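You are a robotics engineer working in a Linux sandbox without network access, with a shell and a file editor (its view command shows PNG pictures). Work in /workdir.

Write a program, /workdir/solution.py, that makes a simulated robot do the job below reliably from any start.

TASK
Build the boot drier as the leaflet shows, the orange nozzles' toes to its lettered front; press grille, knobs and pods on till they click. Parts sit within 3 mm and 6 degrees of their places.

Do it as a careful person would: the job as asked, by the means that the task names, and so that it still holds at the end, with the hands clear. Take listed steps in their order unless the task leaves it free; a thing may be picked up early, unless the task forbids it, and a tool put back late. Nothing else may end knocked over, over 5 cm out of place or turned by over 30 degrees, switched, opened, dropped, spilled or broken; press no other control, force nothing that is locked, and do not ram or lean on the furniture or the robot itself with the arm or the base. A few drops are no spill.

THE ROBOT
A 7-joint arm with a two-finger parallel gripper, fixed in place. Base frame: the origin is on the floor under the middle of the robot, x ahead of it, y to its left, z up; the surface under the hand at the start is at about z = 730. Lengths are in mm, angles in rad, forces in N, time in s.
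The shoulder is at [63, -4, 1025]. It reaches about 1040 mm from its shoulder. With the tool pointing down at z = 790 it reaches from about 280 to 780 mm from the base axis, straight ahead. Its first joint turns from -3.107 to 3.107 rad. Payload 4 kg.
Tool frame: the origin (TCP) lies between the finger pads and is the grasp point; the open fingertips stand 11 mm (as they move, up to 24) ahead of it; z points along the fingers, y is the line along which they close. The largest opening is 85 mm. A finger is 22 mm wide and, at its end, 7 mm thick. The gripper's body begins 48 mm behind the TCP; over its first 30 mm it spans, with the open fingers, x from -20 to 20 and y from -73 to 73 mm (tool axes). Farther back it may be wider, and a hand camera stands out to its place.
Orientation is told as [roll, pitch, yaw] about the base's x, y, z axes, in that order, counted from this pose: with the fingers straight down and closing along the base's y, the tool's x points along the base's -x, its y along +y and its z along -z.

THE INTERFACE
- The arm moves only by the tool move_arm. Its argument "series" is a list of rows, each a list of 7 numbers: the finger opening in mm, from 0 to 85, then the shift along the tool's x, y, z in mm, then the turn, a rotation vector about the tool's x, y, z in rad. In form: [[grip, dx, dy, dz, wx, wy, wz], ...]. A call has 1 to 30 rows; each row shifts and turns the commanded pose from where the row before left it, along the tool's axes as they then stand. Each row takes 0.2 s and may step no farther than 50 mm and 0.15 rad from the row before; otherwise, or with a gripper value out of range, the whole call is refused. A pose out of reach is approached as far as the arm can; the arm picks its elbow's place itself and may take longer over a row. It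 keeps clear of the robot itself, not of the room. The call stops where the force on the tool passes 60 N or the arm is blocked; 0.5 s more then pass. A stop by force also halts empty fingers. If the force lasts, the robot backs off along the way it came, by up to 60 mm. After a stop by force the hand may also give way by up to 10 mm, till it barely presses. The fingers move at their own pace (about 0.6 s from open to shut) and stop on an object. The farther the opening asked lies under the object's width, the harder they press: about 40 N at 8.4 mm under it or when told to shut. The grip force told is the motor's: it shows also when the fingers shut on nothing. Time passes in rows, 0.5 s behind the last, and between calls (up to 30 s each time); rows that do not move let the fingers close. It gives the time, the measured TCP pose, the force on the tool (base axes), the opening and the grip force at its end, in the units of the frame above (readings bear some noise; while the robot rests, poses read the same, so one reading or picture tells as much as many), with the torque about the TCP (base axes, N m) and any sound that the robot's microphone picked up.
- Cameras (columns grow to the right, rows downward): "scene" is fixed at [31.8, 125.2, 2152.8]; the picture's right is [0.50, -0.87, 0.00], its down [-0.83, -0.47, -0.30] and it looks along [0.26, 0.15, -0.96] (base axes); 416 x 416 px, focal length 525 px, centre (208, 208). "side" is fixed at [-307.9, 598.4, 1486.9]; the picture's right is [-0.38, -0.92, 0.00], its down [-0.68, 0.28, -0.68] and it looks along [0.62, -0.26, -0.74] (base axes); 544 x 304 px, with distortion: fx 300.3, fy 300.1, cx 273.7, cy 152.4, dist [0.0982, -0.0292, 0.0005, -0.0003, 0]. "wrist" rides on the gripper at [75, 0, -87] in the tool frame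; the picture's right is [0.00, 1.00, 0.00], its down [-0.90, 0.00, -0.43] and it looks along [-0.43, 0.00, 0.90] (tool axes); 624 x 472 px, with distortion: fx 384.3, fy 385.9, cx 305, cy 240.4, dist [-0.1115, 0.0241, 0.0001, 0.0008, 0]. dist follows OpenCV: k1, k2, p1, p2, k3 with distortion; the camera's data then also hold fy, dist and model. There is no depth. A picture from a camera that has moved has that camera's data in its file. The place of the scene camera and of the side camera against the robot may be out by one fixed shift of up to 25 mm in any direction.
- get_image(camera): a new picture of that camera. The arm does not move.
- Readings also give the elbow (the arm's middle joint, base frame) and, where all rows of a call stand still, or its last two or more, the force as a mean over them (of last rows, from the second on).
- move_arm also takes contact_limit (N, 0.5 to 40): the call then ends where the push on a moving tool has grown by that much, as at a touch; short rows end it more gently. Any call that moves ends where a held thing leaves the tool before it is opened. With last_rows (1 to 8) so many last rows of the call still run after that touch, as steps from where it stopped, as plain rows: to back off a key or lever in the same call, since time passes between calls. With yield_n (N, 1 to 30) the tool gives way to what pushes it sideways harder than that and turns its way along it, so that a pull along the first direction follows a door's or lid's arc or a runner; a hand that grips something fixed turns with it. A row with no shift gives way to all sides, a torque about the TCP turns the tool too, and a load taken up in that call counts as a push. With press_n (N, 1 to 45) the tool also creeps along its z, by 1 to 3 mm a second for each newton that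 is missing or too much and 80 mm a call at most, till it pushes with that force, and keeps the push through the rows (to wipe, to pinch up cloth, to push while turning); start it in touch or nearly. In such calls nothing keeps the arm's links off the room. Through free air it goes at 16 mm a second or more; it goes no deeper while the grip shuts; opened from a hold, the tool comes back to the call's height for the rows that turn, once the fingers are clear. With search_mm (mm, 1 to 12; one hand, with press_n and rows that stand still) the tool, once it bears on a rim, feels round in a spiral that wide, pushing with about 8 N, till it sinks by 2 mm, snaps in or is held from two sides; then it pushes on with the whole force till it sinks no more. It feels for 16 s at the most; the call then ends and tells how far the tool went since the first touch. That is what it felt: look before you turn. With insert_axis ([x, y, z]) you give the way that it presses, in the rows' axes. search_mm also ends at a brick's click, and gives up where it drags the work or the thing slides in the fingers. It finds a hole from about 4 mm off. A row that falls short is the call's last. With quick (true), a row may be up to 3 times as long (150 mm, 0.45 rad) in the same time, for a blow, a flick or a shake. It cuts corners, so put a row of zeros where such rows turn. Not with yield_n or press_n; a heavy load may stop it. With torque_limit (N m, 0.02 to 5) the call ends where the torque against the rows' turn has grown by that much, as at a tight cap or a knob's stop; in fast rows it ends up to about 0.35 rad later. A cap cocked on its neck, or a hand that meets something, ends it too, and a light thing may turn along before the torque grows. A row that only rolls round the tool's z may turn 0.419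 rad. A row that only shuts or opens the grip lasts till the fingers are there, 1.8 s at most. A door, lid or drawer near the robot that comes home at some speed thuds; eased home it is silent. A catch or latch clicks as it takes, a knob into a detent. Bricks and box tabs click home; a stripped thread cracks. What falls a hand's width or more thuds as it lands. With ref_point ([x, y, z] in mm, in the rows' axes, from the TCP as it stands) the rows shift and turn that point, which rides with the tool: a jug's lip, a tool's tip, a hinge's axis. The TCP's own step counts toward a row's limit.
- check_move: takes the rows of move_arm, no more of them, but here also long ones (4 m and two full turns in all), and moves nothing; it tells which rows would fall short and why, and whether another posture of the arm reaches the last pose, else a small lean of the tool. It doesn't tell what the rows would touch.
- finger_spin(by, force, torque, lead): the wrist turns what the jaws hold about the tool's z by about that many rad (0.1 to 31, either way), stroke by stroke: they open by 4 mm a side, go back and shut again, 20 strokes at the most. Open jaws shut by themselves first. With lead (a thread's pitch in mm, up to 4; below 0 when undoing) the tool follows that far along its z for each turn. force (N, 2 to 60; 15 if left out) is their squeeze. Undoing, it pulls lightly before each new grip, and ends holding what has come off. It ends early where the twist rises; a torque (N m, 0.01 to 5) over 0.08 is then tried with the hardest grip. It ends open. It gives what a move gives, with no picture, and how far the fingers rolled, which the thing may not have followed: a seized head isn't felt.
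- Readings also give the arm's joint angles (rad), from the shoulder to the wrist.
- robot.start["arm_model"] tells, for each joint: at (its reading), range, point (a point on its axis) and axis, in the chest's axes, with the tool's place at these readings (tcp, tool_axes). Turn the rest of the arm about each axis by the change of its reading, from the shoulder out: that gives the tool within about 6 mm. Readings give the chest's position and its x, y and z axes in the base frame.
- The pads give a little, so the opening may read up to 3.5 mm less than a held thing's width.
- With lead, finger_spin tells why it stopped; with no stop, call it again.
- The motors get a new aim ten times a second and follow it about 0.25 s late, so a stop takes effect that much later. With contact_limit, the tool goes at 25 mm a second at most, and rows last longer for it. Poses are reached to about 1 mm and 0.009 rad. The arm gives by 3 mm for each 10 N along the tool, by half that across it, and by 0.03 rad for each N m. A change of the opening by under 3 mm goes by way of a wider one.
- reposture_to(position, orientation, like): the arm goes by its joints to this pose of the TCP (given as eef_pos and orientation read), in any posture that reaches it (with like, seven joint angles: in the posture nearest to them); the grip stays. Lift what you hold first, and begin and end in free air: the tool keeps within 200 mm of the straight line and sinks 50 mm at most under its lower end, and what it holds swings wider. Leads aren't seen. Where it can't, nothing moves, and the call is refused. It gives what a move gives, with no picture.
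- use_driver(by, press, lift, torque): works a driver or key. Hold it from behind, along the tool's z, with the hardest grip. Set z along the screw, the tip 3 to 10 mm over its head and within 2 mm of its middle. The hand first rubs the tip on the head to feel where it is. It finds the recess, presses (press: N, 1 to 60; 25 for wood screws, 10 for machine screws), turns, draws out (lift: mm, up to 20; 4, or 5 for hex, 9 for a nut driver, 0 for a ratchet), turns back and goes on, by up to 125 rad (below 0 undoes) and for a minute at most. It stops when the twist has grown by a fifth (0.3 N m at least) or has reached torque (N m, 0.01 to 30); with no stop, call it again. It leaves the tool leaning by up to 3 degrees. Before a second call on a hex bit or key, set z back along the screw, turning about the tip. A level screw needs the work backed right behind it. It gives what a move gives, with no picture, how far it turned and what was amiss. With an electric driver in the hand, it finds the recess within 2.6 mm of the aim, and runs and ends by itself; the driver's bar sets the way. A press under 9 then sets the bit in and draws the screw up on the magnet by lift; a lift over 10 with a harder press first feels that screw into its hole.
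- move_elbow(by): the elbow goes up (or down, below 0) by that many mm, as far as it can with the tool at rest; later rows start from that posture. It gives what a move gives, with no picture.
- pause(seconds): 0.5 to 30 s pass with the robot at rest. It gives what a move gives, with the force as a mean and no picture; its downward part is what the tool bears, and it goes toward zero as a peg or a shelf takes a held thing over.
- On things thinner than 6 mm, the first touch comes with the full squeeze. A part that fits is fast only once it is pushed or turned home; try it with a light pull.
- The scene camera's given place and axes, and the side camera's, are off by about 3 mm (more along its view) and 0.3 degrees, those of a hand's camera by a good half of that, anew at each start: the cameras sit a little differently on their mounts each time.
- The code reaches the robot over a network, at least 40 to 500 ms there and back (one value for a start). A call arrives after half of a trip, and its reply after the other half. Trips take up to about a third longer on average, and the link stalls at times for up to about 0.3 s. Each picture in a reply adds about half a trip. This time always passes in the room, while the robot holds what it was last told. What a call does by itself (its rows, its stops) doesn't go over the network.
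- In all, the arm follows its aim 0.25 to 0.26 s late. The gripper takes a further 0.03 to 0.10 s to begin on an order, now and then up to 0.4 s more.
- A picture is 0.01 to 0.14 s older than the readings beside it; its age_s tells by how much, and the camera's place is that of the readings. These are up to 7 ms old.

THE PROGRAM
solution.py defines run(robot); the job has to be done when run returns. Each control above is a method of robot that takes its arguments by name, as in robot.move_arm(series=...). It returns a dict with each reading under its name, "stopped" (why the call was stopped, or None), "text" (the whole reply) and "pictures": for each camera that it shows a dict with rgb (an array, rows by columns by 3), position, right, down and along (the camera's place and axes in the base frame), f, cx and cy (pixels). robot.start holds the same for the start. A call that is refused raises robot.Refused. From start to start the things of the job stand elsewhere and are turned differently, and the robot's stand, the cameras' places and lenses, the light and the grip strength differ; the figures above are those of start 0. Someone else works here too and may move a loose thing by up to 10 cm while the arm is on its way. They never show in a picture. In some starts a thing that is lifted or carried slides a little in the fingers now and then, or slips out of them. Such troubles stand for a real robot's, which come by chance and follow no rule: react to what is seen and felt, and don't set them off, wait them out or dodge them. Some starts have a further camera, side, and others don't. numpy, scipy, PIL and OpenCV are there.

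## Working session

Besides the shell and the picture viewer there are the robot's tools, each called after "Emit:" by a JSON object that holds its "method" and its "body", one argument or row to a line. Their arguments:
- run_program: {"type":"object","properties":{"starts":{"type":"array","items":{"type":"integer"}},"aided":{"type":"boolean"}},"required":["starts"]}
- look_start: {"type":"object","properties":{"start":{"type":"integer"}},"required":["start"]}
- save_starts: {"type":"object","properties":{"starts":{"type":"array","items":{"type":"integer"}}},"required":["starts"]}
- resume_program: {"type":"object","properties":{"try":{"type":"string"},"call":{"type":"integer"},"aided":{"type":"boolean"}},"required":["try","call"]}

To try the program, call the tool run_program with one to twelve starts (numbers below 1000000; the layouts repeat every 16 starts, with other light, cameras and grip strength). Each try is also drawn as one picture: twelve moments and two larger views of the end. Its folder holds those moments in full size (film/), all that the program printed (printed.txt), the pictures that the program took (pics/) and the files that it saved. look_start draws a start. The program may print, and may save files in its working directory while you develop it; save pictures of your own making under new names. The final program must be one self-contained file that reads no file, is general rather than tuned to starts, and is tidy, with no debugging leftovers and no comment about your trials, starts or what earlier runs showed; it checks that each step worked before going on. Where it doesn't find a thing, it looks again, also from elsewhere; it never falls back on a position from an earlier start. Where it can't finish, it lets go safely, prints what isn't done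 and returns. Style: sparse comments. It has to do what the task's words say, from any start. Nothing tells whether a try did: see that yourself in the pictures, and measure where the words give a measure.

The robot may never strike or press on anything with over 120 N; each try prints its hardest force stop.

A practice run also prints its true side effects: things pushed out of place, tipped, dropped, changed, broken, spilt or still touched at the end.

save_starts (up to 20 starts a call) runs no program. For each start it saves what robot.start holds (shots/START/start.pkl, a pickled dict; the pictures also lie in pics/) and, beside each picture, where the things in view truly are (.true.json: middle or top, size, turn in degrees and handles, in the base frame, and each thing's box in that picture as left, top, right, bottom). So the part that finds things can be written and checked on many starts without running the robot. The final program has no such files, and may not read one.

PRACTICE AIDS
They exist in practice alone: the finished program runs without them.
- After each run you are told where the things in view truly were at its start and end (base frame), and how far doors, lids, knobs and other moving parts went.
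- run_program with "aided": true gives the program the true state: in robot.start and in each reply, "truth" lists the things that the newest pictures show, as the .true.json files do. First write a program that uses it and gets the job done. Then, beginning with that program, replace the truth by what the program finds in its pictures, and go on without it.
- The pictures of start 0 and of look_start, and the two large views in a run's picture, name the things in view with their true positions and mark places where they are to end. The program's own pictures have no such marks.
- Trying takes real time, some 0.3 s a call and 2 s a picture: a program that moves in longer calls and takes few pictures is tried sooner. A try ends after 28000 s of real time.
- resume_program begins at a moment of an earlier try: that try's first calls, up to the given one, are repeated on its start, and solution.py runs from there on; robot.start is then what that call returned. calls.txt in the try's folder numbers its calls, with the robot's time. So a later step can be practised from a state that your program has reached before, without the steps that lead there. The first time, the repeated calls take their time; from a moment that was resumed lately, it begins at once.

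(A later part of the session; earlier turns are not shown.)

View /workdir/runs/014_start37/film.png

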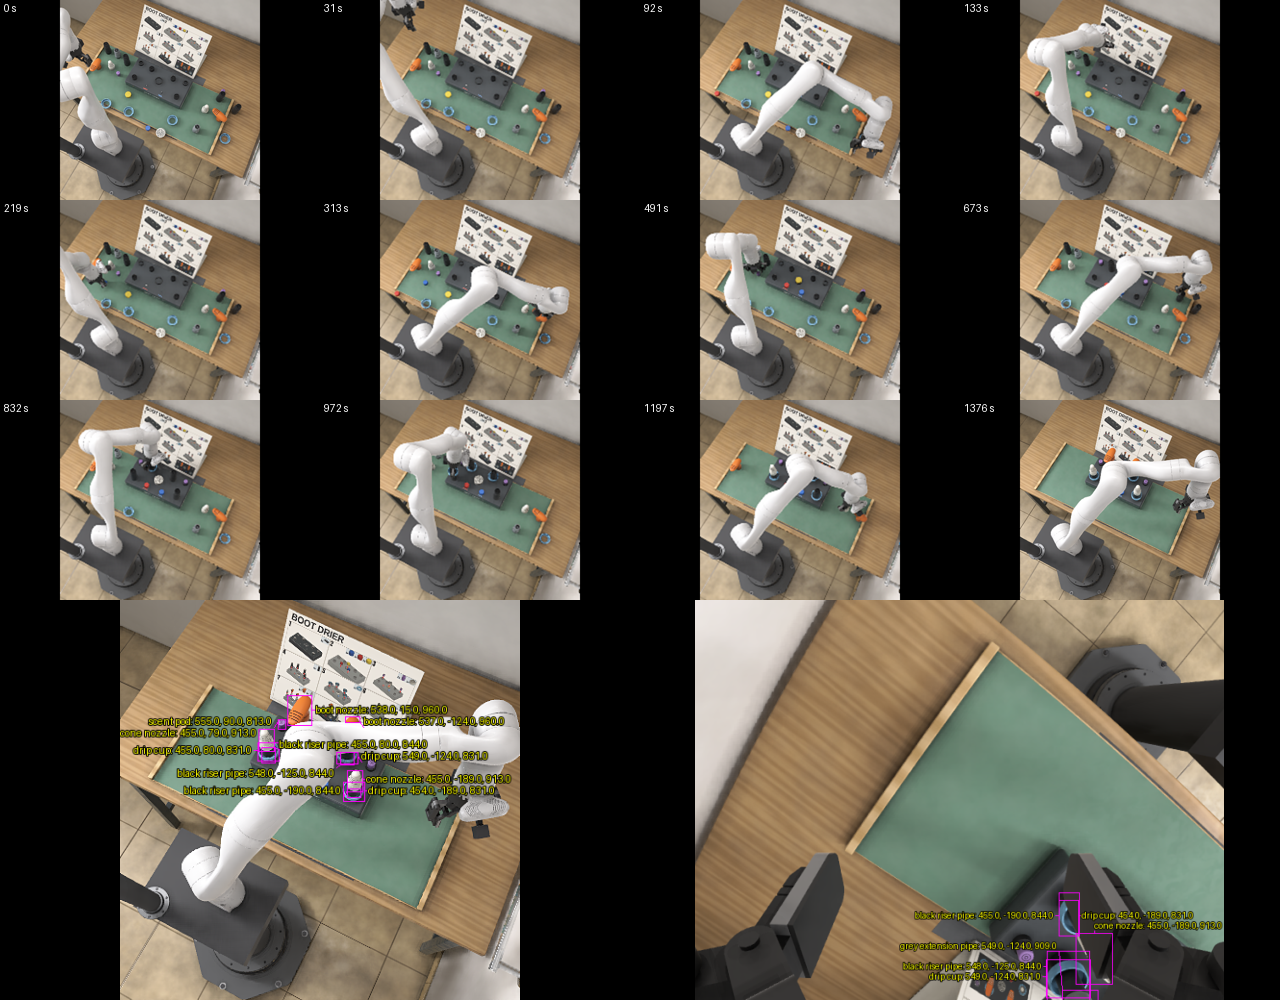

